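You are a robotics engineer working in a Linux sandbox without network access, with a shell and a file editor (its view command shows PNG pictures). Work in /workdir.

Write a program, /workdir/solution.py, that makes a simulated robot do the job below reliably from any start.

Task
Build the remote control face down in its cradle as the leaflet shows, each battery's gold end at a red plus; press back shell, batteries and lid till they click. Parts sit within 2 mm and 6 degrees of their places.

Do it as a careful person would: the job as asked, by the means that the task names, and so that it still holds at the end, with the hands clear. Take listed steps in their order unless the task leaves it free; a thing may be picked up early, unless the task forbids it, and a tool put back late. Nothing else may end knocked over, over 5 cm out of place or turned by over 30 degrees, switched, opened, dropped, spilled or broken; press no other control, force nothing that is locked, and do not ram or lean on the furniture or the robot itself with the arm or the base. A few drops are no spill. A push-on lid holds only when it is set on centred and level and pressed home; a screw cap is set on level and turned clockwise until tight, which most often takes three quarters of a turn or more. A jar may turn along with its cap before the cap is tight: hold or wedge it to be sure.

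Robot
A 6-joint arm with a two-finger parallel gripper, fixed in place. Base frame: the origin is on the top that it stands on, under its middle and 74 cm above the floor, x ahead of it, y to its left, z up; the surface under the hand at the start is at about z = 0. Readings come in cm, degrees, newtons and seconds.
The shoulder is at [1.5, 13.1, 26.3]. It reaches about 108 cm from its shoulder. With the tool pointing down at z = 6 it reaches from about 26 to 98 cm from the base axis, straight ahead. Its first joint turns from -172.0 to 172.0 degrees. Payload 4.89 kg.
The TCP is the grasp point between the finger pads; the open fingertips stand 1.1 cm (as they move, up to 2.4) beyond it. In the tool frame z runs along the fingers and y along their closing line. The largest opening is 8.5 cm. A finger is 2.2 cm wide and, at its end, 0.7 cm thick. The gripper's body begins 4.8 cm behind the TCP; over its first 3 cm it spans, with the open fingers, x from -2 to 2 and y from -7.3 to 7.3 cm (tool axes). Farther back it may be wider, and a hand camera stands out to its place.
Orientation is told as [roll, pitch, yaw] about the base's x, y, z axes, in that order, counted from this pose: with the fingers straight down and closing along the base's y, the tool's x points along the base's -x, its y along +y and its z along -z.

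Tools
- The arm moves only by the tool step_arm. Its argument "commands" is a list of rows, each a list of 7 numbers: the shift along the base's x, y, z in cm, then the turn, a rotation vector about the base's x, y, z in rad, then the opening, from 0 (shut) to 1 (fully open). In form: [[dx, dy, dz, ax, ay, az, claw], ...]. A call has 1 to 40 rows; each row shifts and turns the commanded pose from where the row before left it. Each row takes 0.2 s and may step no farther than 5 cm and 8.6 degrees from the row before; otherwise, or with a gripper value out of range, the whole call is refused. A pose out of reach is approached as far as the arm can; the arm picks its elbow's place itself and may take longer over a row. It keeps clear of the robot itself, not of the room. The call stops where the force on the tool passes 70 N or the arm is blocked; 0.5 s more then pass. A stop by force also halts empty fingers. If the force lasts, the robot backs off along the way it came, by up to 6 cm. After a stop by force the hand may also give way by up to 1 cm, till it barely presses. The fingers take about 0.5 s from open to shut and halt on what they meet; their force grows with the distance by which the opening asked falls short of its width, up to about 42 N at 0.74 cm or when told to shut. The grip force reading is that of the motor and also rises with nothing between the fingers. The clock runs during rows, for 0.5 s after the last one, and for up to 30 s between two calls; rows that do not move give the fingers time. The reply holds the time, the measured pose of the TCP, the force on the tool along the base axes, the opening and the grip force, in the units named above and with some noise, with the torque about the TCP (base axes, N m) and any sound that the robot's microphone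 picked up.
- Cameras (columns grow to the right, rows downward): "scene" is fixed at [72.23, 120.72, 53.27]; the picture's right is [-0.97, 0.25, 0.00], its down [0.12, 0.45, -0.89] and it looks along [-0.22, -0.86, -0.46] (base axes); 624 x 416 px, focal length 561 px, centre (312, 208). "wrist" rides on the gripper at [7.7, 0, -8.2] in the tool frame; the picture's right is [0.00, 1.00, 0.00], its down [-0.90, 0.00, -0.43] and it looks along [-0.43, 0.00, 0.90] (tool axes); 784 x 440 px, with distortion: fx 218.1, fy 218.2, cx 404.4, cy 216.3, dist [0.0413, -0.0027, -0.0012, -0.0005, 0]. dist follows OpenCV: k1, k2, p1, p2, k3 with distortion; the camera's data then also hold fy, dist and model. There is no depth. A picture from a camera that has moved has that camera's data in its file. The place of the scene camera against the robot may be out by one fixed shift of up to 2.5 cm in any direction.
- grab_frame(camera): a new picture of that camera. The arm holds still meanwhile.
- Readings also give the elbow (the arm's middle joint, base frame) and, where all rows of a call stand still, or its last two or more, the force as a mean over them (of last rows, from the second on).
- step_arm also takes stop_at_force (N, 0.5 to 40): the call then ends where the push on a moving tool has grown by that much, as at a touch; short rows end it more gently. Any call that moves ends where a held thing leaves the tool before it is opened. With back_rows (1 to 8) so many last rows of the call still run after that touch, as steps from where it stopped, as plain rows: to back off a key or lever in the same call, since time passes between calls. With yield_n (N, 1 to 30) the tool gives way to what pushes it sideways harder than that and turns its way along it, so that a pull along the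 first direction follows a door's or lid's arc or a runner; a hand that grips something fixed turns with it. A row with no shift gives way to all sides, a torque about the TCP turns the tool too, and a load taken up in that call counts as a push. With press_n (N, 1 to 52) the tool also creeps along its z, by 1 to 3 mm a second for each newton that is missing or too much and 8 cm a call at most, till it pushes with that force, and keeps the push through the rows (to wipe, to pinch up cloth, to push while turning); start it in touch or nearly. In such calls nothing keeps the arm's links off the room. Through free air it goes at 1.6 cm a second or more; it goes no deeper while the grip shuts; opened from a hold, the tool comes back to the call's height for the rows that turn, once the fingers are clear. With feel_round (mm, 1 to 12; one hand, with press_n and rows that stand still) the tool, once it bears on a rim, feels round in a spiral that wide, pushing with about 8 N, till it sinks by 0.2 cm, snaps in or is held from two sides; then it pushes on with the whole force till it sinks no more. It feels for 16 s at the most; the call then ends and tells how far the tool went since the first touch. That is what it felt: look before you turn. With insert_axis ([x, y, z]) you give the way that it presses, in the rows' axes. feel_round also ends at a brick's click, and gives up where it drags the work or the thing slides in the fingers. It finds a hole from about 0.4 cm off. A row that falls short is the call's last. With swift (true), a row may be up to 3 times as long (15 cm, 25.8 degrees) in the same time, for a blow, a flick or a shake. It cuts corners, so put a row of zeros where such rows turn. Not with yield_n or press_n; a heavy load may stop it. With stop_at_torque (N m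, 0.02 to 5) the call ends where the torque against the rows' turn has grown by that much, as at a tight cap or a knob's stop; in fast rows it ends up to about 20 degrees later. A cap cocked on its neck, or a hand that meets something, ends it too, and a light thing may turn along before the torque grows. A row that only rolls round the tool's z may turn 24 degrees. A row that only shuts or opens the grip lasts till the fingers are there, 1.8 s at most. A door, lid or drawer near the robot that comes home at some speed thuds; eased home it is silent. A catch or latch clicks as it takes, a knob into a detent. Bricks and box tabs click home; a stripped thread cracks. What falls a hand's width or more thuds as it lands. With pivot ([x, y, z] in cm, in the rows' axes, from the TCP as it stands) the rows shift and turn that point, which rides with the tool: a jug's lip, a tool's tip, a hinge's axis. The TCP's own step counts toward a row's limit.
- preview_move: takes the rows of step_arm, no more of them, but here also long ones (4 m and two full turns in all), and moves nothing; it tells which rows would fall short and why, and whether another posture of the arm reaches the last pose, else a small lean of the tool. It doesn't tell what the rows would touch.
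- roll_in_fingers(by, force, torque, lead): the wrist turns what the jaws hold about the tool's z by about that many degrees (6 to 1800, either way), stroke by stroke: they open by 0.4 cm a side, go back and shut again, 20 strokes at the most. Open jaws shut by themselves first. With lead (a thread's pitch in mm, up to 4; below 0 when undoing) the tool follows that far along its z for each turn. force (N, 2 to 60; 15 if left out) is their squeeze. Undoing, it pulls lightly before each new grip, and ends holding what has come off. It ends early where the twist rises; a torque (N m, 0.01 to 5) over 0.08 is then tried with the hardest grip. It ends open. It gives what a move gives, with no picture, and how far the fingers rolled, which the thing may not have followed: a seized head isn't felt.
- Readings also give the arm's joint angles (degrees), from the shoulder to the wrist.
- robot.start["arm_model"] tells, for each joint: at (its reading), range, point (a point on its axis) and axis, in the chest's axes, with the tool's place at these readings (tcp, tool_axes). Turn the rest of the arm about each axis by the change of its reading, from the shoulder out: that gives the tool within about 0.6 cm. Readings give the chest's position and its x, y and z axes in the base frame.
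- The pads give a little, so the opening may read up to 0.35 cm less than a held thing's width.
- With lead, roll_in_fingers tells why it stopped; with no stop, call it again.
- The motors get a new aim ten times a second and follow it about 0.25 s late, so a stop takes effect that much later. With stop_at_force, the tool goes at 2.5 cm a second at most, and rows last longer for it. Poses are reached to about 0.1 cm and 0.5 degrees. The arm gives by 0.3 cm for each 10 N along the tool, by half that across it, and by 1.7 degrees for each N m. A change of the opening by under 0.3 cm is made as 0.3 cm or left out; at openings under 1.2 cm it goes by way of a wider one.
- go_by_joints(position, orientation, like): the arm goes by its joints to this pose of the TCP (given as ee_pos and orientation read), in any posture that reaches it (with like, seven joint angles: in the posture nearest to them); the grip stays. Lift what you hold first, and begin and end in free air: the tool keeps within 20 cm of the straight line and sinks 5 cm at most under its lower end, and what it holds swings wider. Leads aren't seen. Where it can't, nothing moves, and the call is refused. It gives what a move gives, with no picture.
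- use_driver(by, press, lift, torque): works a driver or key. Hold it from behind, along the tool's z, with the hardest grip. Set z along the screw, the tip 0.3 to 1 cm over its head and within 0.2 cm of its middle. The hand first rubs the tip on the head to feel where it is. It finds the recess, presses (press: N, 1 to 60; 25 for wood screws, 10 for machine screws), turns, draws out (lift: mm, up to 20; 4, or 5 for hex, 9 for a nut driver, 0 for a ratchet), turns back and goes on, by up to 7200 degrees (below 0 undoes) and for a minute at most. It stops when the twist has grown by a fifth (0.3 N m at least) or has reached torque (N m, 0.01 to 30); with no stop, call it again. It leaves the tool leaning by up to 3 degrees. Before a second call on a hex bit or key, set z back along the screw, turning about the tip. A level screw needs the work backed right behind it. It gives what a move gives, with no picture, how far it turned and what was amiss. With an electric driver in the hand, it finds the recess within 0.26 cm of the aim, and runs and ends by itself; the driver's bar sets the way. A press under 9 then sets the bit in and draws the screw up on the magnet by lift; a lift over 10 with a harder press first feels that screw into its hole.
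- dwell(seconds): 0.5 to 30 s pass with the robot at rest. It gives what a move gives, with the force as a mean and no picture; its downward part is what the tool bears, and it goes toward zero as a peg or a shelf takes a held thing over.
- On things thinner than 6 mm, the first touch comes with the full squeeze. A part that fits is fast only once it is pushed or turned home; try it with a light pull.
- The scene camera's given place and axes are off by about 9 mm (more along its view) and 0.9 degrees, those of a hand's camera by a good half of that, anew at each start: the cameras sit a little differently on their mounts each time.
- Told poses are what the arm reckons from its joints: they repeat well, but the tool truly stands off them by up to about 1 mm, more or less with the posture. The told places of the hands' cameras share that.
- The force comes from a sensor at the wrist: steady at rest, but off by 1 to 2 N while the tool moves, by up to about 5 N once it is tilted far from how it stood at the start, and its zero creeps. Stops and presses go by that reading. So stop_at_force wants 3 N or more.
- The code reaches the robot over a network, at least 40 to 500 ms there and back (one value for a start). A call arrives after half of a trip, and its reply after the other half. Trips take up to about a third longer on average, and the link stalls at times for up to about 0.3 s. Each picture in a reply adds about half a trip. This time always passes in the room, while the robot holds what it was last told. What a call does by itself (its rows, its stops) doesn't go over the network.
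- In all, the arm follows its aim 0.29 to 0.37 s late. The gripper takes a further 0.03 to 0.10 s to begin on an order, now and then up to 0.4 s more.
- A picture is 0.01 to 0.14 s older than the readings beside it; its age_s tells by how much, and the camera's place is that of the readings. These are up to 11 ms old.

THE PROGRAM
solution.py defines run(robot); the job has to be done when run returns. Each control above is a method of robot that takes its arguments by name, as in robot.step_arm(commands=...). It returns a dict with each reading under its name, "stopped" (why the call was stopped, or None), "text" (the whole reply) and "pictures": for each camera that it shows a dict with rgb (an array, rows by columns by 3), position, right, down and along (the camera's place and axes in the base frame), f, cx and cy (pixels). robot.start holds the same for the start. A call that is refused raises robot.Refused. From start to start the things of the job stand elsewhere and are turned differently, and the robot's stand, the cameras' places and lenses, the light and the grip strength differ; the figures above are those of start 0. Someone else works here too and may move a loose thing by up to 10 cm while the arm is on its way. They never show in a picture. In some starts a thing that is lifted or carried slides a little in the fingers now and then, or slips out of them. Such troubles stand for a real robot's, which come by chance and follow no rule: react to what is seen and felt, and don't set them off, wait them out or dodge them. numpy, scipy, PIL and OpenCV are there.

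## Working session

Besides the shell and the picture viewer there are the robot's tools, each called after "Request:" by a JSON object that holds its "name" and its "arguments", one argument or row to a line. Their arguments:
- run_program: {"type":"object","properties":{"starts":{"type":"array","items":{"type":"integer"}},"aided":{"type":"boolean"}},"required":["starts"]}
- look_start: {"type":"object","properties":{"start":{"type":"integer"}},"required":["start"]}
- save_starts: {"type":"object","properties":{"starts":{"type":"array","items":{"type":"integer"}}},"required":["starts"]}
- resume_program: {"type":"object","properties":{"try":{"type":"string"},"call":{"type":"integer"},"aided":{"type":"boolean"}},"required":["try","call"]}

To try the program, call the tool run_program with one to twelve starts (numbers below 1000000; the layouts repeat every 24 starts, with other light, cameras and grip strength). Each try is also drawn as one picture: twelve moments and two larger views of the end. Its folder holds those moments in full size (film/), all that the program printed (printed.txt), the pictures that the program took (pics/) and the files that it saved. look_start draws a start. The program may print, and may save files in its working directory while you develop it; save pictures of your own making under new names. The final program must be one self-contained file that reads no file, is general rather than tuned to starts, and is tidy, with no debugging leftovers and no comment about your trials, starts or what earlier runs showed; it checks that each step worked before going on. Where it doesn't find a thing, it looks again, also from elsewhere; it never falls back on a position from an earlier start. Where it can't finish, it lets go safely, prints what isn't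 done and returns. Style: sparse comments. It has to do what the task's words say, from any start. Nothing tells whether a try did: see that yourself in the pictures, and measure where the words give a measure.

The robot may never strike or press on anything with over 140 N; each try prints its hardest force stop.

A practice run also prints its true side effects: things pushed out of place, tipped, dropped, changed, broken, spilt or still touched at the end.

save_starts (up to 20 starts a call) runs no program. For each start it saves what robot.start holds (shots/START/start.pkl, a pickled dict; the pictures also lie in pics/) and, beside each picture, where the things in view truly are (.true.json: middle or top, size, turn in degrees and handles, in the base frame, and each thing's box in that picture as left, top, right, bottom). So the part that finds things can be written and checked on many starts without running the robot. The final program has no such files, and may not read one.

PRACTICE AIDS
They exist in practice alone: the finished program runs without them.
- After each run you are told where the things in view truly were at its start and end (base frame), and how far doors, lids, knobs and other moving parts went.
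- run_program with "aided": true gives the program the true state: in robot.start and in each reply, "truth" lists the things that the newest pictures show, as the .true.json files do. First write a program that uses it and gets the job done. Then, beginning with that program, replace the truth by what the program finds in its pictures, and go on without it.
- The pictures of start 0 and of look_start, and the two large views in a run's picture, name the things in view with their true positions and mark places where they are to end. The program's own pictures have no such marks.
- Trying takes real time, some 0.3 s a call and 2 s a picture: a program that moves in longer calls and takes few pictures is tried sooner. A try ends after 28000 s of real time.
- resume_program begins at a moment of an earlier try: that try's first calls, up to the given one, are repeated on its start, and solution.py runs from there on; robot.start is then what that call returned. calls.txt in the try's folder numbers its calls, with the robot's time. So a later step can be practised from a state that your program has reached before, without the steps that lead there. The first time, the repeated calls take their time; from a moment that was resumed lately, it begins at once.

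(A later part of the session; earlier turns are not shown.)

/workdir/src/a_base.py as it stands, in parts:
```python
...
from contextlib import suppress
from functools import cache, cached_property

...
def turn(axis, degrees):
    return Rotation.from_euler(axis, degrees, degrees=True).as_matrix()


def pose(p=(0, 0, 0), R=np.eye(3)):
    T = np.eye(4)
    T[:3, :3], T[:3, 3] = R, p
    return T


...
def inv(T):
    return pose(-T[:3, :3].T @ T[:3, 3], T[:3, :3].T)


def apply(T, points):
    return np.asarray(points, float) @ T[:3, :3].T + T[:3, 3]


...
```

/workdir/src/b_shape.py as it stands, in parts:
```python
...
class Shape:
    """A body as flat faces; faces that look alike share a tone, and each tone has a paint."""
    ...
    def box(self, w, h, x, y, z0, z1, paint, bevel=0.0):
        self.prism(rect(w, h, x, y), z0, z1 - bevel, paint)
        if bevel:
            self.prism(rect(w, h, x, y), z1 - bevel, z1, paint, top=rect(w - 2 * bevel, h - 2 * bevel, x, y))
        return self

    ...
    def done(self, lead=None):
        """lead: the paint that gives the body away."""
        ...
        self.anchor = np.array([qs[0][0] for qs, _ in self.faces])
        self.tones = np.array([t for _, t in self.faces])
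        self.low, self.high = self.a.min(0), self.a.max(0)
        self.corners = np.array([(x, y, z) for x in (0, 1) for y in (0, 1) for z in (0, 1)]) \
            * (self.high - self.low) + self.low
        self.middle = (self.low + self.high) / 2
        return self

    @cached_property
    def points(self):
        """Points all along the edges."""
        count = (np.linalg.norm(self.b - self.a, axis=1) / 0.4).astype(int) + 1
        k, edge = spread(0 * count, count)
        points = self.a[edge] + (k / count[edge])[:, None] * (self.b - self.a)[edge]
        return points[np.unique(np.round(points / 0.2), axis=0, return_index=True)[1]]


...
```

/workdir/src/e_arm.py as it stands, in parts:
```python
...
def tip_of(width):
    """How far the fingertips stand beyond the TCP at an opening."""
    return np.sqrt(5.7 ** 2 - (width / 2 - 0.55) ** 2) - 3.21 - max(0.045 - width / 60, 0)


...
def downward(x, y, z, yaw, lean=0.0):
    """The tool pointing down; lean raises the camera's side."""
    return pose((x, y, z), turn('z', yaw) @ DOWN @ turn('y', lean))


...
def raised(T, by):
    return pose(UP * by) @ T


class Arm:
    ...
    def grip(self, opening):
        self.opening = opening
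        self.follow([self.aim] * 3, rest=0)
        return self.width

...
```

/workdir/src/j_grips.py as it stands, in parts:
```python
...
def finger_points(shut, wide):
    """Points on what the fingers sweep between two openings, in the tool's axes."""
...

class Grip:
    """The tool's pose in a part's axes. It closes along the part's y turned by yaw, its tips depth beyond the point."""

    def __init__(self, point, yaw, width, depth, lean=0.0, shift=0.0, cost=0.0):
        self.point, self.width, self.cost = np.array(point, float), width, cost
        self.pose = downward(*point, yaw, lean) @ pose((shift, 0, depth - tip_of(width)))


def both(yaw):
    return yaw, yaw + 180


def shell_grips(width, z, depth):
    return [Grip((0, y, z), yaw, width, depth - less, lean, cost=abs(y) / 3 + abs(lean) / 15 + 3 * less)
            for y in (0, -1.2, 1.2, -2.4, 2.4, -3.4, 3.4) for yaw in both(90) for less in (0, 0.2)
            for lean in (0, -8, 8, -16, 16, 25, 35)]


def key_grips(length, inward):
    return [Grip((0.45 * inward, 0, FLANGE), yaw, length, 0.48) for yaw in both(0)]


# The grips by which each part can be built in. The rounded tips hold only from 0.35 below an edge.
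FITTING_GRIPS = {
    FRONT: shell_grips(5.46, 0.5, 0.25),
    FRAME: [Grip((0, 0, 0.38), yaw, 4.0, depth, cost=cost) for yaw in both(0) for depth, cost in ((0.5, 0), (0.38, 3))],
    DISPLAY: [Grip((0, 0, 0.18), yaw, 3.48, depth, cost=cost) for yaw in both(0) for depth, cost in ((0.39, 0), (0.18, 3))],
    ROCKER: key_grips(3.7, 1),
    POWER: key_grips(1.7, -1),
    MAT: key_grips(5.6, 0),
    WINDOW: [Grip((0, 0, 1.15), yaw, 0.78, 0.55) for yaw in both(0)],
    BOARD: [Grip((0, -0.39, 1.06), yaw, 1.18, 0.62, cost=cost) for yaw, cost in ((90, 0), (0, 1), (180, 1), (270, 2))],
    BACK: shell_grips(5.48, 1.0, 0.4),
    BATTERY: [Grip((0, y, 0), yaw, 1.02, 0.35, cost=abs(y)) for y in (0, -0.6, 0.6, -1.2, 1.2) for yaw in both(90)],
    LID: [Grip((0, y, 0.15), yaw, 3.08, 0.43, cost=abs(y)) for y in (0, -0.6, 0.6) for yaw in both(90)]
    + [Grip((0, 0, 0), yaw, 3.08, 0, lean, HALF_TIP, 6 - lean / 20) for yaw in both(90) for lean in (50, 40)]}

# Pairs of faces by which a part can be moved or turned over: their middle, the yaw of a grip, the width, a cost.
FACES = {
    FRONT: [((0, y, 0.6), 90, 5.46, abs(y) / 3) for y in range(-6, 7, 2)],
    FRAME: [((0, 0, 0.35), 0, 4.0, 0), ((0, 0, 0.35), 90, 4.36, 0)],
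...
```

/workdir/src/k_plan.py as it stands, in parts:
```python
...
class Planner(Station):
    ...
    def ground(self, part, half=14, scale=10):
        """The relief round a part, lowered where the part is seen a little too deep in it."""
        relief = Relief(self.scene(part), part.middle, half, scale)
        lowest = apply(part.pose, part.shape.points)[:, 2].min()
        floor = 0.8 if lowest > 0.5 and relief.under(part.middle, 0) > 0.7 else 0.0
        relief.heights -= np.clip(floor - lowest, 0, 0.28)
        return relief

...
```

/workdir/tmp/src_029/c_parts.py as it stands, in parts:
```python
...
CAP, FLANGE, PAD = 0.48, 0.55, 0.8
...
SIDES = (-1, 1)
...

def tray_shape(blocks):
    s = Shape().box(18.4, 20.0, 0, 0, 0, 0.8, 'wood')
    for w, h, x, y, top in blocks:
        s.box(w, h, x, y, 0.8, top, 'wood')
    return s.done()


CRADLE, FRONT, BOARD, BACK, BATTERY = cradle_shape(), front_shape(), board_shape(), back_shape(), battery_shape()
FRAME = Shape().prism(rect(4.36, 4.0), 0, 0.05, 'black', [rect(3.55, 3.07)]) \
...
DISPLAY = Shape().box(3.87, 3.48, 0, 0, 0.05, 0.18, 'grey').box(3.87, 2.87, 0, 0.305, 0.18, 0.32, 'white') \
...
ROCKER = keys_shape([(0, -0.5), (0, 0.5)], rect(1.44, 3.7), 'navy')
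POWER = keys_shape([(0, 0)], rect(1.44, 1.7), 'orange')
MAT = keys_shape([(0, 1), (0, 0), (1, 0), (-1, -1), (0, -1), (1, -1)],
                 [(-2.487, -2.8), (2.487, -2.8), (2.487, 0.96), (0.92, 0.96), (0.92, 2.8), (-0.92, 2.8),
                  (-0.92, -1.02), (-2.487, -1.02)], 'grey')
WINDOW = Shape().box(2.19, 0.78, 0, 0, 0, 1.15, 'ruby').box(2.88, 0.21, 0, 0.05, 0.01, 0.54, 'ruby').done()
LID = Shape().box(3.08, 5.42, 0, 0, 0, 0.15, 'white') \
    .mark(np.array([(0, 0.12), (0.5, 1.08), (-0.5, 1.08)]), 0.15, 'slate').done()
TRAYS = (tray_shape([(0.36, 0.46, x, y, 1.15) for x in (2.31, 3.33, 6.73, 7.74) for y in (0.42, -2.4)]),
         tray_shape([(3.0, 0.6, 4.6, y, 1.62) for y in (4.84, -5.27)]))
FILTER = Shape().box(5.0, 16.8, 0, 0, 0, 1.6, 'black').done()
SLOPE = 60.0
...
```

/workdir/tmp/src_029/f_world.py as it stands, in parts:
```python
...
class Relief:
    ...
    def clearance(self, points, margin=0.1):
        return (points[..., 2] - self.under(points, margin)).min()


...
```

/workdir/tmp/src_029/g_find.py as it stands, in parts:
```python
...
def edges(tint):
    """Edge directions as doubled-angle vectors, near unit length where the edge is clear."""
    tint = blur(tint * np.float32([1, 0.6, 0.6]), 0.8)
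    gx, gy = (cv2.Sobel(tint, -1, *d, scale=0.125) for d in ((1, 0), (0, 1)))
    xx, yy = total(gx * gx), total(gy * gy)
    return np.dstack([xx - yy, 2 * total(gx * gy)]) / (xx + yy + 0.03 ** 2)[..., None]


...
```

```bash
cd /workdir; cat src/k_hands.py src/l_job.py
```

```text
from k_plan import *  # dev


# ---------------------------------------------------------------- taking and moving parts

class Hands(Planner):
    def follow(self, poses, rest=1, **options):
        arrived = super().follow(poses, rest, **options)
        if self.held and 'left the tool' in str(self.reply['stopped']):
            self.lose()
        return arrived

    def lose(self):
        part, P = self.held, self.tool @ self.hold
        self.held, self.load = None, np.zeros((0, 4))
        log('lost', inv(self.origin) @ P)  # dev
        part.pose = raised(P, self.origin[2, 3] - P[2, 3])
        raise Trouble(f'the {part.name} has slipped out')

    def settle(self, goal, within=0.025, tries=12):
        """Goes to a pose as exactly as it can: each axis sticks by up to 0.1, anew after each excursion."""
        self.move(goal, pace=1.0, rest=2)
        for k in range(tries):
            off = goal[:3, 3] - self.tool[:3, 3]
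            wrong = np.abs(off) > np.array([1, 1, 2]) * within * (1 + k / tries)
            if not wrong.any():
                break
            target = pose(np.where(wrong, goal[:3, 3], self.aim[:3, 3]), goal[:3, :3])
            away = wrong * (np.abs(off) < 0.07) * np.r_[np.sign(off[:2]), 1] * (0.13 + 0.025 * (k % 4))
            self.follow([pose(away) @ target] * 2 * int(away.any()) + [target])

    def creep(self, goal, force, pace=0.15):
        """Goes on by the way that is left to a pose, till the force grows; tells whether it got there."""
        way = goal[:3, 3] - self.tool[:3, 3]
        n = int(np.linalg.norm(way) / pace) + 1
        return self.follow([pose(way * k / n) @ self.aim for k in range(1, n + 1)], stop_at_force=force)

    def level_with(self, goal):
        for k in range(5):
            off = goal[2, 3] - self.tool[2, 3]
            if abs(off) < 0.035:
                break
            target = raised(self.aim, off)
            self.follow([raised(target, 0.14 + 0.03 * k)] * 2 + [target])

    def come_down(self, T, opening=0.0):
        """Lowers the tool to a pose till it meets something; gives how much higher than the pose that is."""
        self.opening = opening
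        self.travel(raised(T, 3))
        self.move(raised(T, 0.9), pace=1.5, rest=2)
        self.creep(raised(T, -0.5), 3, 0.12)
        log('touch', self.tool[2, 3] - T[2, 3])  # dev
        return self.tool[2, 3] - T[2, 3]

    def back_off(self):
        self.move(raised(self.aim, 3.5), pace=1.5)
        self.aim = self.tool

    def look_over(self, over, offsets):
        """Views with the tool turned as it is to work, so that the arm's own errors drop out."""
        views = []
        for x, y in offsets:
            T = raised(over @ pose((x, y, 0)), 0.8 * bool(x or y))
            if self.room(T) > 0.5 and self.lowest(T) > 2:
                self.move(T)
                views.append(self.look())
        return views or [self.look()]

    def take(self, part, grip, spin, wide):
        """Grips the part and lifts it."""
        part.pose = spun(part.shape, part.pose, spin)
        over = backed(part.pose @ grip.pose, 3.2)
        self.opening = wide
        self.travel(raised(over, 1.5))
        views = self.look_over(over, ((0, 4), (0, -4), (-3, 0), (0, 0)))
        level = tilt_of(part.pose) < 0.5
        P = refine(part.shape, part.pose, views, self.near(part), zooms_for(part), LEVEL if level else (1, 1, 1, 1, 1, 1))
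        score = likeness(part.shape, P, views[-1:], self.scene(part))
        log('take', part.name, score, P, *gap(P, part.pose))  # dev
        if score < 0.25 or gap(P, part.pose)[0] > 0.4:
            raise Trouble(f'the {part.name} has moved')
        part.pose = upright(part.shape, P)
        goal = part.pose @ grip.pose
        part.misses.append(goal)
        base = part.pose[2, 3] + part.shape.low[2]
        if level and -0.01 < tip_height(goal, grip.width) - base < 0.1:
            self.settle(raised(goal, 1.0), 0.05, 3)
            touched = not self.creep(raised(goal, base - 0.3 - tip_height(goal, wide)), 3, 0.12)
            rise = tip_height(self.tool, self.width) - base
            log('ground', rise)  # dev
            if touched and abs(rise) < 0.25:
                part.pose, goal = raised(part.pose, rise), raised(goal, rise)
        else:
            self.settle(backed(goal, 1.0), 0.05, 3)
            self.creep(goal, 6, 0.25)
        if gap(goal, self.tool)[0] > 0.25 and self.tool[2, 3] > goal[2, 3]:
            raise Trouble(f'the fingers do not get round the {part.name}')
        self.level_with(goal)
        log('at grip', (inv(goal) @ self.tool)[:3, 3], self.reply['stopped'])  # dev
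        if DEBUG: snap(self.look(), [(part.shape, part.pose)])  # dev
        self.grip(grip.width - 0.27)
        log('gripped', self.width, grip.width, self.reply['grip_force'], self.reply['ft_force'])  # dev
        if abs(self.width - grip.width) > 0.17 or self.reply['grip_force'] < 2.5:
            self.grip(wide)
            raise Trouble(f'the {part.name} is not held')
        self.held, self.hold, self.origin = part, inv(self.tool) @ part.pose, part.pose
        self.hold[1, 3] -= apply(self.hold, grip.point)[1]
        self.load = np.c_[apply(self.hold, part.shape.corners), np.zeros(8)]
        self.move(raised(self.aim, 1.0), pace=0.5, rest=0)
        self.move(raised(self.aim, max(HIGH + 0.2 - self.lowest(self.aim), 1)), pace=2)
        part.misses.pop()

    def check_hold(self, others=()):
        """Sees whether the part still sits in the fingers as it was taken, and measures it anew where it has slid."""
        part, view = self.held, self.look()
        if self.reply['grip_force'] < 1.5:
            self.lose()
        axes, zooms = np.abs(self.hold[:3, :3].T), zooms_for(part)
        taken = view.tool @ self.hold
        P = refine(part.shape, taken, [view], others, zooms, np.r_[axes @ (0.15, 0.1, 1e-4), axes @ (1e-4, 1e-4, 0.05)])
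        shift = (inv(view.tool) @ P - self.hold)[:3, 3]
        log('hold', likeness(part.shape, P, [view], []), twist_of(inv(view.tool) @ P @ inv(self.hold))[3:] * 57.3, shift, self.width, self.reply['grip_force'])  # dev
        snap(view, [(part.shape, P)])  # dev
        if abs(shift[0]) > 0.13:
            P = refine(part.shape, taken @ pose(self.hold[2, :3] * shift[0]), [view], others, zooms,
                       np.r_[axes @ (0.01, 1e-4, 1), axes @ (1e-4, 0.2, 1e-4)])
            log('!SLID', likeness(part.shape, P, [view], []), twist_of(inv(view.tool) @ P @ inv(self.hold))[3:] * 57.3, (inv(view.tool) @ P - self.hold)[:3, 3])  # dev
            snap(view, [(part.shape, P)])  # dev
            self.hold = inv(view.tool) @ P
            if gap(P, taken)[1] > 6:
                raise Trouble(f'the {part.name} has turned in the fingers')

    def let_go(self):
        part, width = self.held, self.width
        part.pose, self.held = self.tool @ self.hold, None
        self.grip(self.opening + 0.34)
        self.grip(width + 0.5)
        self.load = np.zeros((0, 4))
        self.move(backed(self.aim, 0.8), pace=0.4, rest=0)
        self.move(backed(self.aim, 2.7), pace=2)

    def set_down(self, goal):
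        self.travel(raised(goal, HIGH))
        self.move(raised(goal, 0.9), pace=1.5)
        self.creep(goal, 4)
        self.let_go()

    def drag(self, part, T, way):
        """Draws the part along under a light press of the fingertips."""
        part.misses.append(T)
        self.come_down(T)
        self.follow([self.aim] * 3 + self.line(self.aim, pose(way) @ self.aim, 0.3), press_n=4, insert_axis=[0, 0, -1])
        log('dragged', self.tool[:3, 3] - T[:3, 3], self.reply['stopped'], self.reply['ft_force'])  # dev
        part.pose = pose(np.r_[(self.tool - T)[:2, 3], 0]) @ part.pose
        self.aim = self.tool
        self.back_off()

    def free(self, part):
        """Brings a part that cannot be taken as it lies to where it can."""
        shift = self.choose_shift(part)
        drag = None if shift and len(part.misses) % 3 < 2 else self.choose_drag(part)
        if drag:
            self.drag(part, *drag)
        elif shift:
            self.take(part, shift[0], 0, shift[1])
            self.set_down(shift[2])
        else:
            raise Trouble(f'there is no way to grip the {part.name}')
from k_hands import *  # dev


# ---------------------------------------------------------------- the job

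class Step:
    """A part, what it goes into and its seat there. rim: the height at which it may first meet something;
    floor: the least height for the fingertips; tops: points on it, with the tool's yaw, to feel or press it at;
    proud: how far it stands out till it is clicked home."""

    def __init__(self, name, into, seat, rim, floor, *tops, proud=0.0):
        self.name, self.into, self.seat, self.rim, self.floor, self.proud = name, into, seat, rim, floor, proud
        self.tops = [downward(*top) for top in tops]


CASE_STEPS = (
    Step('front shell', 'cradle', flat(0, 0, 1.6), 2.17, 0, (0, -5.5, 0.2, 90), (0, 5.5, 0.2, 90)),
    Step('display frame', 'front shell', flat(0, 5.0, 0.2), 0.66, 0.33, (0, 0, 0.12, 90)),
    Step('display', 'front shell', flat(0, 5.0, 0.3), 0.6, 0.63, (0, 0, 0.33, 90)),
    Step('rocker', 'front shell', flat(-PITCH[0], 0.963, -0.26), 0.46, 0.68, (0.3, 0, 0.87, 90)),
    Step('power key', 'front shell', flat(PITCH[0], 1.941, -0.26), 0.46, 0.68, (-0.3, -0.3, 0.87, 90)),
    Step('key mat', 'front shell', flat(0, -0.014, -0.26), 0.46, 0.68, (0.3, -1, 0.87, 90)),
    Step('infrared window', 'front shell', flat(0, 7.715, 0.2), 0.94, 0.68, (0, 0.3, 1.2, 0)),
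    Step('circuit board', 'front shell', flat(0, 1.79, 0.65), 1.25, 0, (0, -3.9, 0.17, 90), (0, 3.5, 0.17, 0)),
    Step('back shell', 'front shell', flat(0, 0, 0.58), 1.35, 0, (0, 0, 1.65, 90), proud=0.12))
LID_STEP = Step('battery lid', 'back shell', flat(0, BAY, 1.45), 1.6, 1.64, (0, 0, 0.2, 90), proud=0.12)


def battery_step(name, side, plus):
    """side: which half of the bay; plus: the end of that half that has the red plus."""
    return Step(name, 'back shell', flat(0.71 * side, BAY, 0.87, 90 - 90 * plus), 2.1, 1.65,
                (-0.3 * side * plus, 0, 0.53, 90), proud=0.42)


class Builder(Hands):
    def base(self, step):
        return self.cradle if step.into == 'cradle' else self.parts[step.into].pose

    def seat(self, step):
        return self.base(step) @ step.seat

    def put(self, step):
        def tool_at(z):
            return self.base(step) @ raised(step.seat, z - step.seat[2, 3]) @ inv(self.hold)

        part, rest = self.held, step.seat[2, 3] + step.proud
        self.travel(tool_at(step.rim + 3.5))
        self.move(tool_at(step.rim + 1.8), pace=1.5)
        self.check_hold(around(self.scene(), self.seat(step)[:3, 3], 6))
        tips = tip_height(step.seat @ inv(self.hold), self.width)
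        end = max(step.seat[2, 3] + step.floor - tips, rest - 0.1)
        self.settle(tool_at(max(step.rim + 0.15, end + 0.03)))
        if end < step.rim:
            self.creep(raised(self.tool, tool_at(end)[2, 3] - self.tool[2, 3]), 6)
            if self.tool[2, 3] > tool_at(max(end, rest))[2, 3] + 0.2:
                log('!stuck', self.tool[2, 3] - tool_at(max(end, rest))[2, 3])  # dev
                self.follow([self.aim] * 2, rest=0, press_n=8, feel_round=3)
                log(self.reply.get('the tool went since the first touch'), str(self.reply['stopped'])[:40])  # dev
                self.aim = self.tool
        snap(self.look(), [(part.shape, self.tool @ self.hold)])  # dev
        log('put', inv(self.seat(step)) @ self.tool @ self.hold, end - step.seat[2, 3], self.reply['ft_force'])  # dev
        self.let_go()

    def sighted(self, step, rise):
        """The likeness and pose of the part, taken to lie level at so much above its seat."""
        part, seat = self.parts[step.name], raised(self.seat(step), rise)
        part.pose, self.opening = seat, FULL
        over = raised(pose(seat[:3, 3], downward(0, 0, 0, swing_and_yaw(self.aim)[1])[:3, :3]), 5.5)
        self.travel(over)
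        views = self.look_over(over, ((-3, 3.5), (-3, -3.5), (-7, 0)))
        P = refine(part.shape, seat, views, self.near(part), zooms_for(part), LEVEL)
        score = likeness(part.shape, P, views, [])
        log('sighted', score, inv(seat) @ P)  # dev
        snap(views[-1], [(part.shape, P)])  # dev
        return score, P

    def touch(self, T, opening=0.0):
        """Brings the fingertips down on the point of a pose; gives how much higher than that they meet something."""
        return self.come_down(min((backed(T @ flat(0, 0, 0, a), tip_of(opening)) for a in (0, 180)),
                                  key=lambda P: self.awkward(P, opening) + gap(P, self.aim)[1] / 90), opening)

    def height(self, T):
        height = self.touch(T)
        self.back_off()
        return height

    def press_home(self, step, leeway):
        """Presses harder and harder till the part clicks; tells whether it is home."""
        top = self.seat(step) @ step.tops[0]
        if self.touch(top) < step.proud + 0.12 + leeway:
            for force in (15, 30, 42, 52):
                if not self.clicked:
                    self.follow([self.aim] * 8, rest=0, press_n=force)
                    log('press', force, self.tool[2, 3] - self.aim[2, 3])  # dev
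        self.back_off()
        return abs(self.height(top)) < (0.15 + leeway if self.clicked else 0.04)

    def coax(self, step, radius):
        """Drags a part that sits a little off into its seat under a light press, and rubs it round there."""
        part, seat = self.parts[step.name], self.seat(step)
        here = flat(*part.pose[:2, 3], seat[2, 3], yaw_of(part.pose))
        self.touch(raised(here @ step.tops[0], step.proud + 0.3))
        goal = seat @ inv(here) @ self.aim
        ring = [pose((x, y, 0)) @ goal for x, y in disc(radius, n=12)]
        self.follow(self.line(self.aim, goal, 0.08) + ring + ring[:4] + [goal], press_n=4)
        log('!coax', inv(seat) @ here, self.tool[2, 3] - goal[2, 3])  # dev
        self.aim = self.tool
        self.back_off()

    def at_seat(self, step):
        """Whether the part lies in or on its seat, roughly."""
        part, seat = self.parts[step.name], self.seat(step)
        if part.twofold and gap(part.pose, seat)[1] > 90:
            part.pose = spun(part.shape, part.pose, 180)
        far, askew = gap(part.pose, seat)
        return far < 1.2 and askew < 30

    def is_home(self, step, P, leeway):
        """Feels whether a part that is seen at P is down in its seat; what has to click is pressed home."""
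        part, seat = self.parts[step.name], self.seat(step)
        far, askew = np.linalg.norm((P - seat)[:2, 3]), gap(P, seat)[1]
        if far > (0.4 if part.shape is BATTERY else 0.17 + leeway) or askew > 4.5:
            return False
        if part.shape is FRONT:
            heights = [self.height(P @ top) for top in step.tops]
            return np.ptp(heights) < 0.08 + leeway and abs(heights[0]) < 0.33
        if step.proud:
            return self.press_home(step, leeway)
        return all(abs(self.height(seat @ top)) < 0.075 + leeway for top in step.tops)

    def secure(self, step):
        """Checks that the part sits in its seat and helps it in; tells whether that came about."""
        part = self.parts[step.name]
        for k, radius in enumerate((0.15, 0.25, 0.3, None)):
            score, P = self.sighted(step, step.proud * (not self.clicked))
            if score > 0.12 and self.is_home(step, P, 0.02 * k):
                part.pose = P if part.shape is FRONT else self.seat(step)
                return True
            part.pose = P
            seen = self.inspect(part, part.middle) or score > 0.12
            if not (seen and radius and self.at_seat(step)):
                return False
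            self.coax(step, radius)

    def gauge(self):
        """Sets the camera right against the seated front shell, whose height is felt."""
        front = self.parts['front shell']
        rise = self.touch(front.pose @ downward(0, -5.5, 0.2, 90), 2.5)
        self.back_off()
        self.opening, views = FULL, []
        for yaw in (0, 180):
            for x, y, z in ((0, 2, 4.2), (0, -4, 7), (6, -3, 6), (7, 4, 4.2), (-2, 6, 5.5)):
                T = front.pose @ flat(0, y, 0, yaw) @ downward(x, 0, z, 0)
                if self.room(T) > 1:
                    self.travel(T)
                    views.append(self.look())
        old = self.eye.fix.copy()  # dev
        front.pose, = calibrate(self.eye, [(FRONT, raised(front.pose, rise))], views, self.fixtures,
                                (0.3, 0.6, 1.2, 1.2), doubt=1e-4)
        log('gauge', len(views), rise, twist_of(inv(old) @ self.eye.fix) * (1, 1, 1, 57.3, 57.3, 57.3), inv(self.cradle) @ front.pose)  # dev
        self.cradle, *self.trays = [refine(s, flat(*T[:2, 3], 0, yaw_of(T)), self.close_views, (), (0.4, 0.8), LEVEL)
                                    for s, T in self.fixtures]

    def orient(self, part, grip, spin):
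        """Settles which face of the infrared window is the outer one, from views along it."""
        over = raised(spun(WINDOW, part.pose, spin) @ grip.pose, 3.2)
        self.travel(raised(over, 1.5))
        views = self.look_over(over, ((0, 0), (-3, 0), (2, 0)))
        T, clear = outward(part.pose, views + part.views, self.near(part))
        log('outward', T, clear)  # dev
        part.pose = spun(WINDOW, part.pose, 180 * (gap(T, part.pose)[1] > 90))

    def attempt(self, step):
        part = self.parts[step.name]
        plan = self.choose(part, self.seat(step), part.twofold)
        if plan and part.shape is WINDOW:
            if self.at_seat(step):
                part.pose = spun(WINDOW, part.pose, 180)
            else:
                self.orient(part, *plan[:2])
            plan = self.choose(part, self.seat(step), False)
        if not plan:
            self.free(part)
            return False
        self.clicked = False
        self.take(part, *plan)
        self.put(step)
        return self.secure(step)

    def get_clear(self):
        """Sets down what is held and lifts the hand."""
        if self.held:
            with suppress(Trouble):
                self.set_down(self.origin @ inv(self.hold))
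        self.move(raised(self.aim, max(HIGH + 1 - self.lowest(self.aim), 0.5)), pace=1.5)

    def fit_in(self, step):
        checkpoint(self, step.name)  # dev
        part, troubled = self.parts[step.name], False
        self.clicked = False
        for _ in range(12):
            self.locate(part)
            try:
                part.seated = self.secure(step) if troubled and self.at_seat(step) else self.attempt(step)
                troubled = False
            except Trouble as trouble:
                log('!TROUBLE', trouble)  # dev
                self.get_clear()
                troubled = True
            if part.seated:
                return
        raise Trouble(f'the {part.name} does not go in')

    def plus_ends(self):
        """For each half of the battery bay, the end that shows the red plus."""
        back = self.parts['back shell'].pose
        view = self.look_at(apply(back, (0, BAY, 0.36)), yaw_of(back) + 90, 1, 0, 14)
        marks = apply(back, [[(0.71 * side, BAY + 1.45 * end, 0.36) for end in SIDES] for side in SIDES])
        green = tints(view.sample(*view.project(marks), 1.0)[0])[..., 2]
        log('plus', green)  # dev
        return [SIDES[k] for k in green.argmin(1)]

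    def build(self):
        self.find_station()
        self.take_stock()
        self.fit_in(CASE_STEPS[0])
        self.gauge()
        for step in CASE_STEPS[1:]:
            self.fit_in(step)
        for name, side, plus in zip(('first battery', 'second battery'), SIDES, self.plus_ends()):
            self.fit_in(battery_step(name, side, plus))
        self.fit_in(LID_STEP)


def run(robot):
    builder = Builder(robot)
    builder = BUILDER[0] if BUILDER else builder  # dev
    try:
        builder.build()
    except (Trouble, robot.Refused) as trouble:
        left = [name for name, part in builder.parts.items() if not part.seated and name != 'filter']
        log('!STOPPED', trouble)  # dev
        print(f'Stopped: {trouble}. Not built in: {", ".join(left)}.')
    builder.get_clear()
    builder.move(raised(builder.aim, 10))
```

```bash
cd /workdir; cat dev/ck.py dev/R dev/L dev/S dev/t_plan.py dev/data.py src/dev_log.py dev/P; cat solution.py
```

```text
"""Checkpoints: wraps the robot, counts calls, pickles the builder before each step."""
import os; os.environ['OMP_NUM_THREADS']='1'; os.environ['OPENBLAS_NUM_THREADS']='1'
import sys; sys.path[:0]=['/workdir/src','/workdir/dev']
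import pickle,glob
import l_job, c_parts
from l_job import *
from dev_log import log,snap
SH={k:v for k,v in vars(c_parts).items() if isinstance(v,Shape)}; SH.update(T0=TRAYS[0],T1=TRAYS[1]); ID={id(v):k for k,v in SH.items()}
class Counted:
    def __init__(s,r,n=0): s.r=r; s.n=n; s.start=r.start; s.Refused=r.Refused; s.truth={}
    def __getattr__(s,k):
        f=getattr(s.r,k)
        def g(**a):
            s.n+=1; out=f(**a)
            with open('texts.txt','a') as o: o.write(f'{s.n} {k} '+' | '.join(l for l in out['text'].split('\n') if not l.startswith(('time_s','ee_pos','orientation','ft_force','mean force','torque','width','grip_force','joint angles','elbow','joints allow','chest')))+' '+str([q for q in out if q not in ('text','stopped','time_s','ee_pos','orientation','ft_force','mean force','torque','width','grip_force','joint angles','elbow','pictures','truth','chest position','chest axes')])+'\n')
            if k=='grab_frame' and 'truth' in out: s.truth=out['truth']
            return out
        return g
class P(pickle.Pickler):
    def persistent_id(s,o):
        if isinstance(o,Counted): return 'robot'
        return ID.get(id(o)) if isinstance(o,Shape) else None
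def save(b,tag):
    P(open(f'ck_{tag}.pkl','wb')).dump((b.robot.n,b)); log('== checkpoint',tag,'call',b.robot.n)
def restore(robot,run,tag):
    r=Counted(robot)
    class U(pickle.Unpickler):
        def persistent_load(s,k): return r if k=='robot' else SH[k]
    r.n,b=U(open(f'/workdir/runs/{run}/ck_{tag}.pkl','rb')).load()
    for p in b.parts.values():
        for k,v in vars(all_parts()[p.name]).items(): vars(p).setdefault(k,v)
    return b
import dev_log; dev_log.HOOK[:]=[save]
def fresh(robot): return Builder(Counted(robot))

def whole(robot):
    import traceback
    BUILDER[:]=[fresh(robot)]
    try: l_job.run(robot)
    except Exception: log('!CRASH',traceback.format_exc()[-600:]); raise
    log('END')
STEPS={s.name:s for s in (*CASE_STEPS,battery_step('first battery',-1,-1),battery_step('second battery',1,1),LID_STEP)}
def onward(robot,run,name,last='battery lid'):
    b=restore(robot,run,name.replace(' ','_')); names=list(STEPS)
    for n in names[names.index(name):names.index(last)+1]:
        b.fit_in(STEPS[n])
        if n=='front shell': b.gauge()
    return b

DROP={}
_put=Builder.put
def put(self,step):
    if DROP.get(step.name) is not None:
        share=DROP.pop(step.name); P=self.base(step)@raised(step.seat,step.rim+3.5-step.seat[2,3])@inv(self.hold)
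        path=self.line(self.aim,P); k=min(int(share*len(path)),len(path)-1); path=(path+[path[-1]]*2)[:k+2]
        rows=self.rows(path)
        for r in rows[k:]: r[6]=min(1,r[6]+.13)
        self.opening=rows[-1][6]*FULL; self.reply=self.robot.step_arm(commands=rows[:40]); self.aim=self.tool
        log('!INJECT',share); self.lose()
    return _put(self,step)
Builder.put=put
#!/bin/bash
# R : stub for whole runs;  R run 'name' 'last' : stub for resume_program
if [ -z "$1" ]; then body="whole(robot)"; else body="onward(robot,'$1','$2','${3:-battery lid}')"; grep "checkpoint ${2// /_} " /workdir/runs/$1/log.txt; fi
printf "import sys; sys.path[:0]=['/workdir/src','/workdir/dev']\nfrom ck import *\ndef run(robot):\n    $body\n" > /workdir/solution.py
#!/bin/bash
# L [pattern] : compact log of the last (matching) run
cat $(ls -d /workdir/runs/*$1* | tail -1)/log.txt | tr '\n' '~' | sed 's/~  snap/ #/g' | tr '~' '\n'
#!/usr/bin/env python3
"""S [run number] : anomalies of each start of a batch"""
import sys,glob,re,os
runs=sorted(glob.glob('/workdir/runs/*')); n=sys.argv[1] if len(sys.argv)>1 else os.path.basename(runs[-1])[:3]
for r in sorted(glob.glob(f'/workdir/runs/{n}_*'),key=lambda r:int(r.split('start')[-1])):
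    S=int(r.split('start')[-1]); out=[]; step=''; last=None; said=None
    try: L=open(r+'/log.txt').read().split('\n')
    except OSError: print(S,'no log'); continue
    for l in L:
        if l.startswith('== check'): step=l.split()[2]
        note=None
        if l.startswith('!'): note=l[1:100].replace('TROUBLE the ','T:').replace(step.replace('_',' '),'')
        elif l.startswith('shift'): note='shift'+(' NONE' if 'inf' in l else '')
        elif l.startswith('stock') and step: note='resurvey'
        elif l.startswith('heard') and 'snap' not in l: note=l
        elif l=='END': note='END'
        if note:
            if said!=step: out.append('['+step+']'); said=step
            out.append(note+';')
    print(f'{S}(L{S%24})',' '.join(out))
"""offline: which route each part takes in each layout"""
from data import *
import os; os.chdir('/workdir/tmp')
from l_job import *
import sys
class Fake:
    def __init__(s,S): s.start=pickle.load(open(f'/workdir/shots/{S%24}/start.pkl','rb'))
def world(S):
    st=pickle.load(open(sorted(glob.glob(f'/workdir/runs/*_start{S}/station.pkl'))[-1],'rb'))
    b=Builder(Fake(S)); b.cradle,b.trays,b.leaflets=st['cradle'],st['trays'],st['leaflets']; b.home=apply(b.cradle,(0,-10,32))
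    for n,P in pickle.load(open(f'/workdir/tmp/sight{S}.pkl','rb')).items(): b.parts[n].pose=P
    for n,r in pickle.load(open(f'/workdir/tmp/pin{S}.pkl','rb')).items():
        p=b.parts[n]; T=upright(p.shape,r[0])
        if tilt_of(T)<(1.2 if p.radius>5 else 5.5): T=pose(apply(T,p.shape.middle))@flat(0,0,0,yaw_of(T))@pose(-p.shape.middle)
        p.pose=T
    return b
STEPS=(*CASE_STEPS,battery_step('first battery',-1,-1),battery_step('second battery',1,1),LID_STEP)
if __name__=='__main__':
  for S in map(int,sys.argv[1:]):
    b=world(S); out=[]; t0=time.time()
    for step in STEPS:
        p=b.parts[step.name]
        if p.pose is None: out.append(step.name+' lost')
        elif not b.choose(p,b.seat(step),p.twofold):
            pl=b.choose_shift(p); t1=time.time(); dr=None if pl else b.choose_drag(p)
            if dr: out.append('DRAG %s %s %.0fs'%(pp(dr[0]),np.round(dr[1],1),time.time()-t1))
            out.append('%s t%.0f r%.0f %s'%(step.name,tilt_of(p.pose),np.hypot(*p.pose[:2,3]),'NONE' if not pl else 'shift(w%.1f lean%.0f->t%.0f)'%(pl[0].width,180-tilt_of(p.pose@pl[0].pose),tilt_of(pl[2]@inv(pl[0].pose)))))
        elif tilt_of(p.pose)>1: out.append('%s t%.0f direct'%(step.name,tilt_of(p.pose)))
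        p.pose=b.seat(step); p.seated=True
    print('L%d'%(S%24),' | '.join(out),flush=True)
import sys; sys.path[:0]=['/workdir/src','/workdir/dev']
from g_find import *
import pickle,glob,time
from view import sheet,lab,crop
np.set_printoptions(precision=2,suppress=True,linewidth=200)
def mkview(eye,pic,width=8.5):
    v=View(eye,pic); v.tool=v.told@inv(MOUNT); v.width=width; v.hand=[(hand_shape(width,.15),v.tool)]; return v
def load(S):
    V,T=pickle.load(open(sorted(glob.glob(f'/workdir/runs/*_start{S}/data.pkl'))[-1],'rb'))
    eye=Eye(V[0]['pic']); out=[]
    for d in V:
        v=mkview(eye,d['pic'],d['width']); v.tag=d['tag']; v.target=d.get('target'); out.append(v)
    eye.table=table_tint(out[0])
    return eye,out,T
def overlay(v,bodies,zoom=3,gain=1.4,size=None,pts=None,margin=14):
    pt=Patch(v,apply(bodies[0][1],bodies[0][0].corners) if pts is None else pts,zoom,margin); t,_=pt.draw(bodies)
    im,_=v.sample(*v.eye.pixels(pt.x,pt.y)); im=np.clip(255*(gain*np.maximum(im[:,:,::-1],0)/255)**.7,0,255).astype(np.uint8)
    e=np.zeros(t.shape,bool); e[:-1,:-1]=(t[1:,:-1]!=t[:-1,:-1])|(t[:-1,1:]!=t[:-1,:-1])
    im[e]=(.45*im[e]+.55*np.array([255,0,255])).astype(np.uint8)
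    if size:
        o=np.zeros((size[1],size[0],3),np.uint8); k=min(1,size[0]/im.shape[1],size[1]/im.shape[0]); im=cv2.resize(im,None,fx=k,fy=k,interpolation=cv2.INTER_AREA)[:size[1],:size[0]]; o[:im.shape[0],:im.shape[1]]=im; im=o
    return im
def pp(T): return '(%.2f %.2f %.2f y%.1f t%.1f)'%(*T[:3,3],yaw_of(T),tilt_of(T))
def loadall(S):
    eye,V,T=load(S)
    st=pickle.load(open(sorted(glob.glob(f'/workdir/runs/*_start{S}/station.pkl'))[-1],'rb'))
    eye.fix=st['fix']; n=sum(v.tag=='station' for v in V)
    st['survey']=[V[n-11]]+V[n-6:n]; st['close']=V[n-10:n-6]; st['over']=V[:n-11]
    st['fixtures']=[(CRADLE,st['cradle']),*zip(TRAYS,st['trays'])]
    return eye,V[n:],T,st
import json
def runpic(run,i):
    f=sorted(glob.glob(f'/workdir/runs/{run}/pics/*wrist.png'))[i]; p=json.load(open(f[:-3]+'json')); p['rgb']=cv2.imread(f)[:,:,::-1].copy(); return p
import numpy as np, cv2, os
COUNT=[0]
def log(*a):
    from a_base import yaw_of,tilt_of
    def f(x):
        if isinstance(x,np.ndarray) and x.shape==(4,4): return '(%.2f %.2f %.2f y%.1f t%.1f)'%(*x[:3,3],yaw_of(x),tilt_of(x))
        if isinstance(x,(np.ndarray,list,tuple)): return '['+' '.join(f(v) for v in x)+']'
        if isinstance(x,(float,np.floating)): return '%.2f'%x
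        return str(x)
    with open('log.txt','a') as o: o.write(' '.join(f(x) for x in a).replace('-0.00','0.00').replace(' 0.',' .').replace('-0.','-.').replace('[0.','[.').replace('(0.','(.')+'\n')
def snap(view,bodies,tag=''):
    from d_fit import Patch,apply
    pts=apply(bodies[0][1],bodies[0][0].corners); r=np.linalg.norm(np.ptp(pts,axis=0))
    z=float(np.clip(16/r,1.2,4)); pt=Patch(view,pts,z,50); t,_=pt.draw(bodies)
    im,_=view.sample(*view.eye.pixels(pt.x,pt.y)); im=np.clip(im[:,:,::-1],0,255).astype(np.uint8)
    e=np.zeros(t.shape,bool); e[:-1,:-1]=(t[1:,:-1]!=t[:-1,:-1])|(t[:-1,1:]!=t[:-1,:-1])
    o=im.copy(); o[e]=(.5*o[e]+.5*np.array([255,0,255])).astype(np.uint8)
    COUNT[0]+=1; cv2.imwrite('snap%03d.jpg'%COUNT[0],np.hstack([im,o]),[1,92]); log('  snap',COUNT[0])
HOOK=[]
def checkpoint(b,tag):
    for h in HOOK: h(b,str(tag).replace(' ','_'))
DEBUG=[]
BUILDER=[]
#!/usr/bin/env python3
"""P run:snap ... -> tmp/s.png (raw+overlay), run may be a start number of the last batch that has it"""
import sys,glob,cv2,numpy as np
ims=[]; W,H=(520,260)
for a in sys.argv[1:]:
    r,ns=a.split(':'); run=sorted(glob.glob(f'/workdir/runs/*{r}'))[-1]
    for n in ns.split(','):
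        im=cv2.imread(f'{run}/snap{int(n):03d}.jpg'); im=np.clip(255*(1.15*im/255.)**.75,0,255).astype(np.uint8)
        k=min(W/im.shape[1],H/im.shape[0]); im=cv2.resize(im,None,fx=k,fy=k,interpolation=cv2.INTER_AREA if k<1 else cv2.INTER_CUBIC)[:H,:W]
        o=np.zeros((H,W,3),np.uint8); o[:im.shape[0],:im.shape[1]]=im; cv2.putText(o,r[-3:]+':'+n,(4,16),0,.55,(0,255,255),1,cv2.LINE_AA); ims.append(o)
n=min(3,len(ims))
while len(ims)%n: ims.append(ims[0]*0)
cv2.imwrite('/workdir/tmp/s.png',np.vstack([np.hstack(ims[i:i+n]) for i in range(0,len(ims),n)]))
import sys; sys.path[:0]=['/workdir/src','/workdir/dev']
from ck import *
def run(robot):
    whole(robot)
```

View /workdir/start0/pics/000_scene.png

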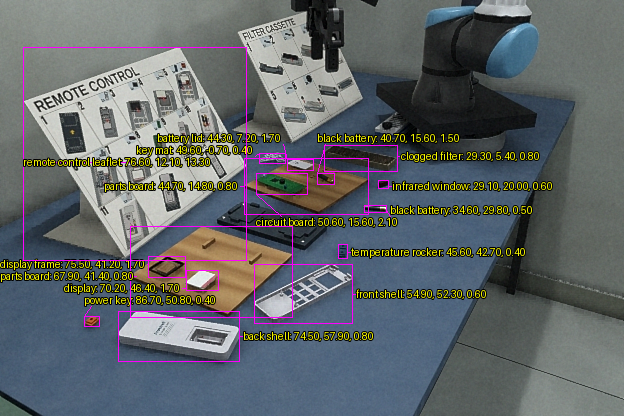

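```bash
cd /workdir; cp -r src tmp/src_035
python3 - <<'E'
import re
def sub(f,a,b,n=1):
    s=open('src/'+f).read(); assert s.count(a)>=1,(f,a); open('src/'+f,'w').write(s.replace(a,b) if n==0 else s.replace(a,b,n))
sub('a_base.py','from functools import cache, cached_property','from functools import cache')
sub('b_shape.py','''    @cached_property
    def points(self):
        """Points all along the edges."""
        count = (np.linalg.norm(self.b - self.a, axis=1) / 0.4).astype(int) + 1
''','''    @cache
    def points(self, step=0.4):
        """Points all along the edges."""
        count = (np.linalg.norm(self.b - self.a, axis=1) / step).astype(int) + 1
''')
sub('b_shape.py','np.round(points / 0.2)','np.round(2 * points / step)')
sub('c_parts.py','''def tray_shape(blocks):
    s = Shape().box(18.4, 20.0, 0, 0, 0, 0.8, 'wood')
    for w, h, x, y, top in blocks:
        s.box(w, h, x, y, 0.8, top, 'wood')
    return s.done()
''','''def wooden(*blocks):
    s = Shape()
    for block in blocks:
        s.box(*block, 'wood')
    return s.done()
''')
sub('c_parts.py','''TRAYS = (tray_shape([(0.36, 0.46, x, y, 1.15) for x in (2.31, 3.33, 6.73, 7.74) for y in (0.42, -2.4)]),
         tray_shape([(3.0, 0.6, 4.6, y, 1.62) for y in (4.84, -5.27)]))
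''','''PLANK = 18.4, 20.0, 0, 0, 0, 0.8
TRAYS = (wooden(PLANK, *((0.36, 0.46, x, y, 0.8, 1.15) for x in (2.31, 3.33, 6.73, 7.74) for y in (0.42, -2.4))),
         wooden(PLANK, *((3.0, 0.6, 4.6, y, 0.8, 1.62) for y in (4.84, -5.27))))
STANDS = (wooden((1.85, 3.7, 5.1, 5.75, 0.8, 1.53), *((3.2, 0.6, -5.15, y, 0.8, 1.53) for y in (-1.85, 5.7))),
          wooden(*((2.35, 2.15, -5.05, y, 0.8, 1.53) for y in (5.4, -1.98))))
''')
s=open('src/j_grips.py').read()
s=s[:s.index('class Grip:')]+'''class Grip:
    """The tool's pose in a part's axes. ground: the height of the tips over the ground, where that is to be felt first;
    rough: good only for moving the part, which may turn as it is squeezed."""

    def __init__(self, T, width, cost, ground=None, rough=False):
        self.pose, self.width, self.cost, self.ground, self.rough = T, width, cost, ground, rough


def grip_at(point, yaw, width, depth, lean=0.0, cost=0.0, ground=None):
    """A grip that closes along the part's y turned by yaw, with the tips depth beyond the point."""
    corner = HALF_TIP * np.sign(lean) * (ground is not None)
    return Grip(downward(*point, yaw, lean) @ pose((corner, 0, depth - tip_of(width))), width, cost, ground)


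def both(yaw):
    return yaw, yaw + 180


def shell_grips(width, z, depth):
    return [grip_at((0, y, z), yaw, width, depth - less, lean, abs(y) / 3 + abs(lean) / 15 + 3 * less)
            for y in (0, -1.2, 1.2, -2.4, 2.4, -3.4, 3.4) for yaw in both(90) for less in (0, 0.2)
            for lean in (0, -8, 8, -16, 16, 25, 35)]


def plate_grips(width, below):
    return [grip_at((0, 0, 0), yaw, width, below) for yaw in both(0)] \\
        + [grip_at((0, 0, 0), yaw, width, 0, cost=3, ground=0) for yaw in both(0)]


def key_grips(length, inward):
    return [grip_at((0.45 * inward, 0, FLANGE), yaw, length, FLANGE - 0.07, ground=0.07) for yaw in both(0)]


# The grips by which each part can be built in. The rounded tips hold only from about 0.3 below an edge.
FITTING_GRIPS = {
    FRONT: shell_grips(5.46, 0.5, 0.25),
    FRAME: plate_grips(4.0, 0.12),
    DISPLAY: plate_grips(3.48, 0.21),
    ROCKER: key_grips(3.7, 1),
    POWER: key_grips(1.7, -1),
    MAT: key_grips(5.6, 0),
    WINDOW: [grip_at((0, 0, 1.15), yaw, 0.78, 0.55) for yaw in both(0)],
    BOARD: [grip_at((0, -0.39, 1.06), yaw, 1.18, 0.62, 0, cost) for yaw, cost in ((90, 0), (0, 1), (180, 1), (270, 2))],
    BACK: shell_grips(5.48, 1.0, 0.4),
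    BATTERY: [grip_at((0, y, 0), yaw, 1.02, 0.35, cost=abs(y)) for y in (0, -0.6, 0.6, -1.2, 1.2) for yaw in both(90)],
    LID: [grip_at((0, y, 0), yaw, 3.08, 0.28, cost=abs(y)) for y in (0, -0.6, 0.6) for yaw in both(90)]
    + [grip_at((0, 0, 0), yaw, 3.08, 0, lean, 6 - lean / 20, 0) for yaw in both(90) for lean in (50, 40)]}


def pinch(shape, P, relief, tips):
    """The rough grip on a shape at P with the middle of the fingertips over a pose, as deep as they can go; or None."""
    body = apply(P, shape.points(0.1))

    def between(T):
        q = apply(inv(T), body)
        return q[(np.abs(q[:, 0]) < HALF_TIP) & (q[:, 2] < -0.13)]

    def tool(T, q):
        return T @ pose((0, (q[:, 1].min() + q[:, 1].max()) / 2, -tip_of(min(np.ptp(q[:, 1]), FULL))))

    tips = raised(tips, body[:, 2].min() - tips[2, 3] + HALF_TIP * abs(tips[2, 0]))
    q = between(tips)
    if not len(q) or np.ptp(q[:, 1]) > FULL - 1:
        return None
    width = round(np.ptp(q[:, 1]), 1)
    free = relief.clearance(apply(tool(tips, q), finger_points(width, width + 0.5))) - 0.02
    tips = raised(tips, -min(free, 0.5))
    q = between(tips)
    if not len(q) or not 0.3 < np.ptp(q[:, 1]) < FULL - 1 or q[:, 2].min() < -5:
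        return None
    width, pads = np.ptp(q[:, 1]), [q[k * q[:, 1] > (k * q[:, 1]).max() - 0.04][:, ::2] for k in SIDES]
    low, high = np.maximum(*(p.min(0) for p in pads)), np.minimum(*(p.max(0) for p in pads))
    askew, spread = np.linalg.norm(np.maximum(low - high, 0)) / width, np.linalg.norm(np.maximum(high - low, 0))
    depth = -low[1]
    lever = np.linalg.norm(apply(inv(tips) @ P, shape.middle)[::2] - (low + high) / 2)
    if askew > 0.4 or depth < 0.19:
        return None
    cost = 12 * askew + 0.8 / (spread + 0.25) + 0.3 / (depth - 0.1) + lever / 3
    return Grip(inv(P) @ tool(tips, q), round(width, 2), cost, 0.02 if free < 0.5 else None, True)


def pinches(shape, P, relief):
    """Rough grips with a level closing line, cheapest first."""
    middle, body = apply(P, shape.middle), apply(P, shape.a)
    axes = [np.degrees(np.arctan2(y, x)) for x, y, z in P[:3, :3].T if abs(z) < 0.99]
    grips = []
    for yaw in {round(a + k) % 360 for a in axes for k in range(0, 360, 90)} | set(range(0, 360, 20)):
        along = turn('z', yaw)[:, 0]
        ends = np.sort((body - middle) @ along)[[0, -1]]
        for x in np.linspace(ends[0] - 0.3, ends[1] + 0.3, 9):
            grips += [pinch(shape, P, relief, downward(*middle + x * along, yaw, lean))
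                      for lean in (-45, -30, -15, 0, 15, 30, 45, 58)]
    return sorted(filter(None, grips), key=lambda grip: grip.cost)
'''
open('src/j_grips.py','w').write(s)
sub('k_plan.py','part.shape.points)','part.shape.points())',0)
E
grep -n "points" src/k_plan.py src/k_hands.py src/l_job.py | head -30
```

```text
src/k_plan.py:100:        lowest = apply(part.pose, part.shape.points())[:, 2].min()
src/k_plan.py:112:            if relief.clearance(apply(T, finger_points(width, width + spare)), margin) > -0.04:
src/k_plan.py:164:                    drop = max(0.1 - there.clearance(apply(P, finger_points(grip.width, grip.width + 0.7))), 0)
src/k_plan.py:174:        body, ways = apply(part.pose, part.shape.points()), []
src/k_plan.py:195:        tips, best = finger_points(0, 0), (np.inf, None)
src/l_job.py:8:    floor: the least height for the fingertips; tops: points on it, with the tool's yaw, to feel or press it at;
```

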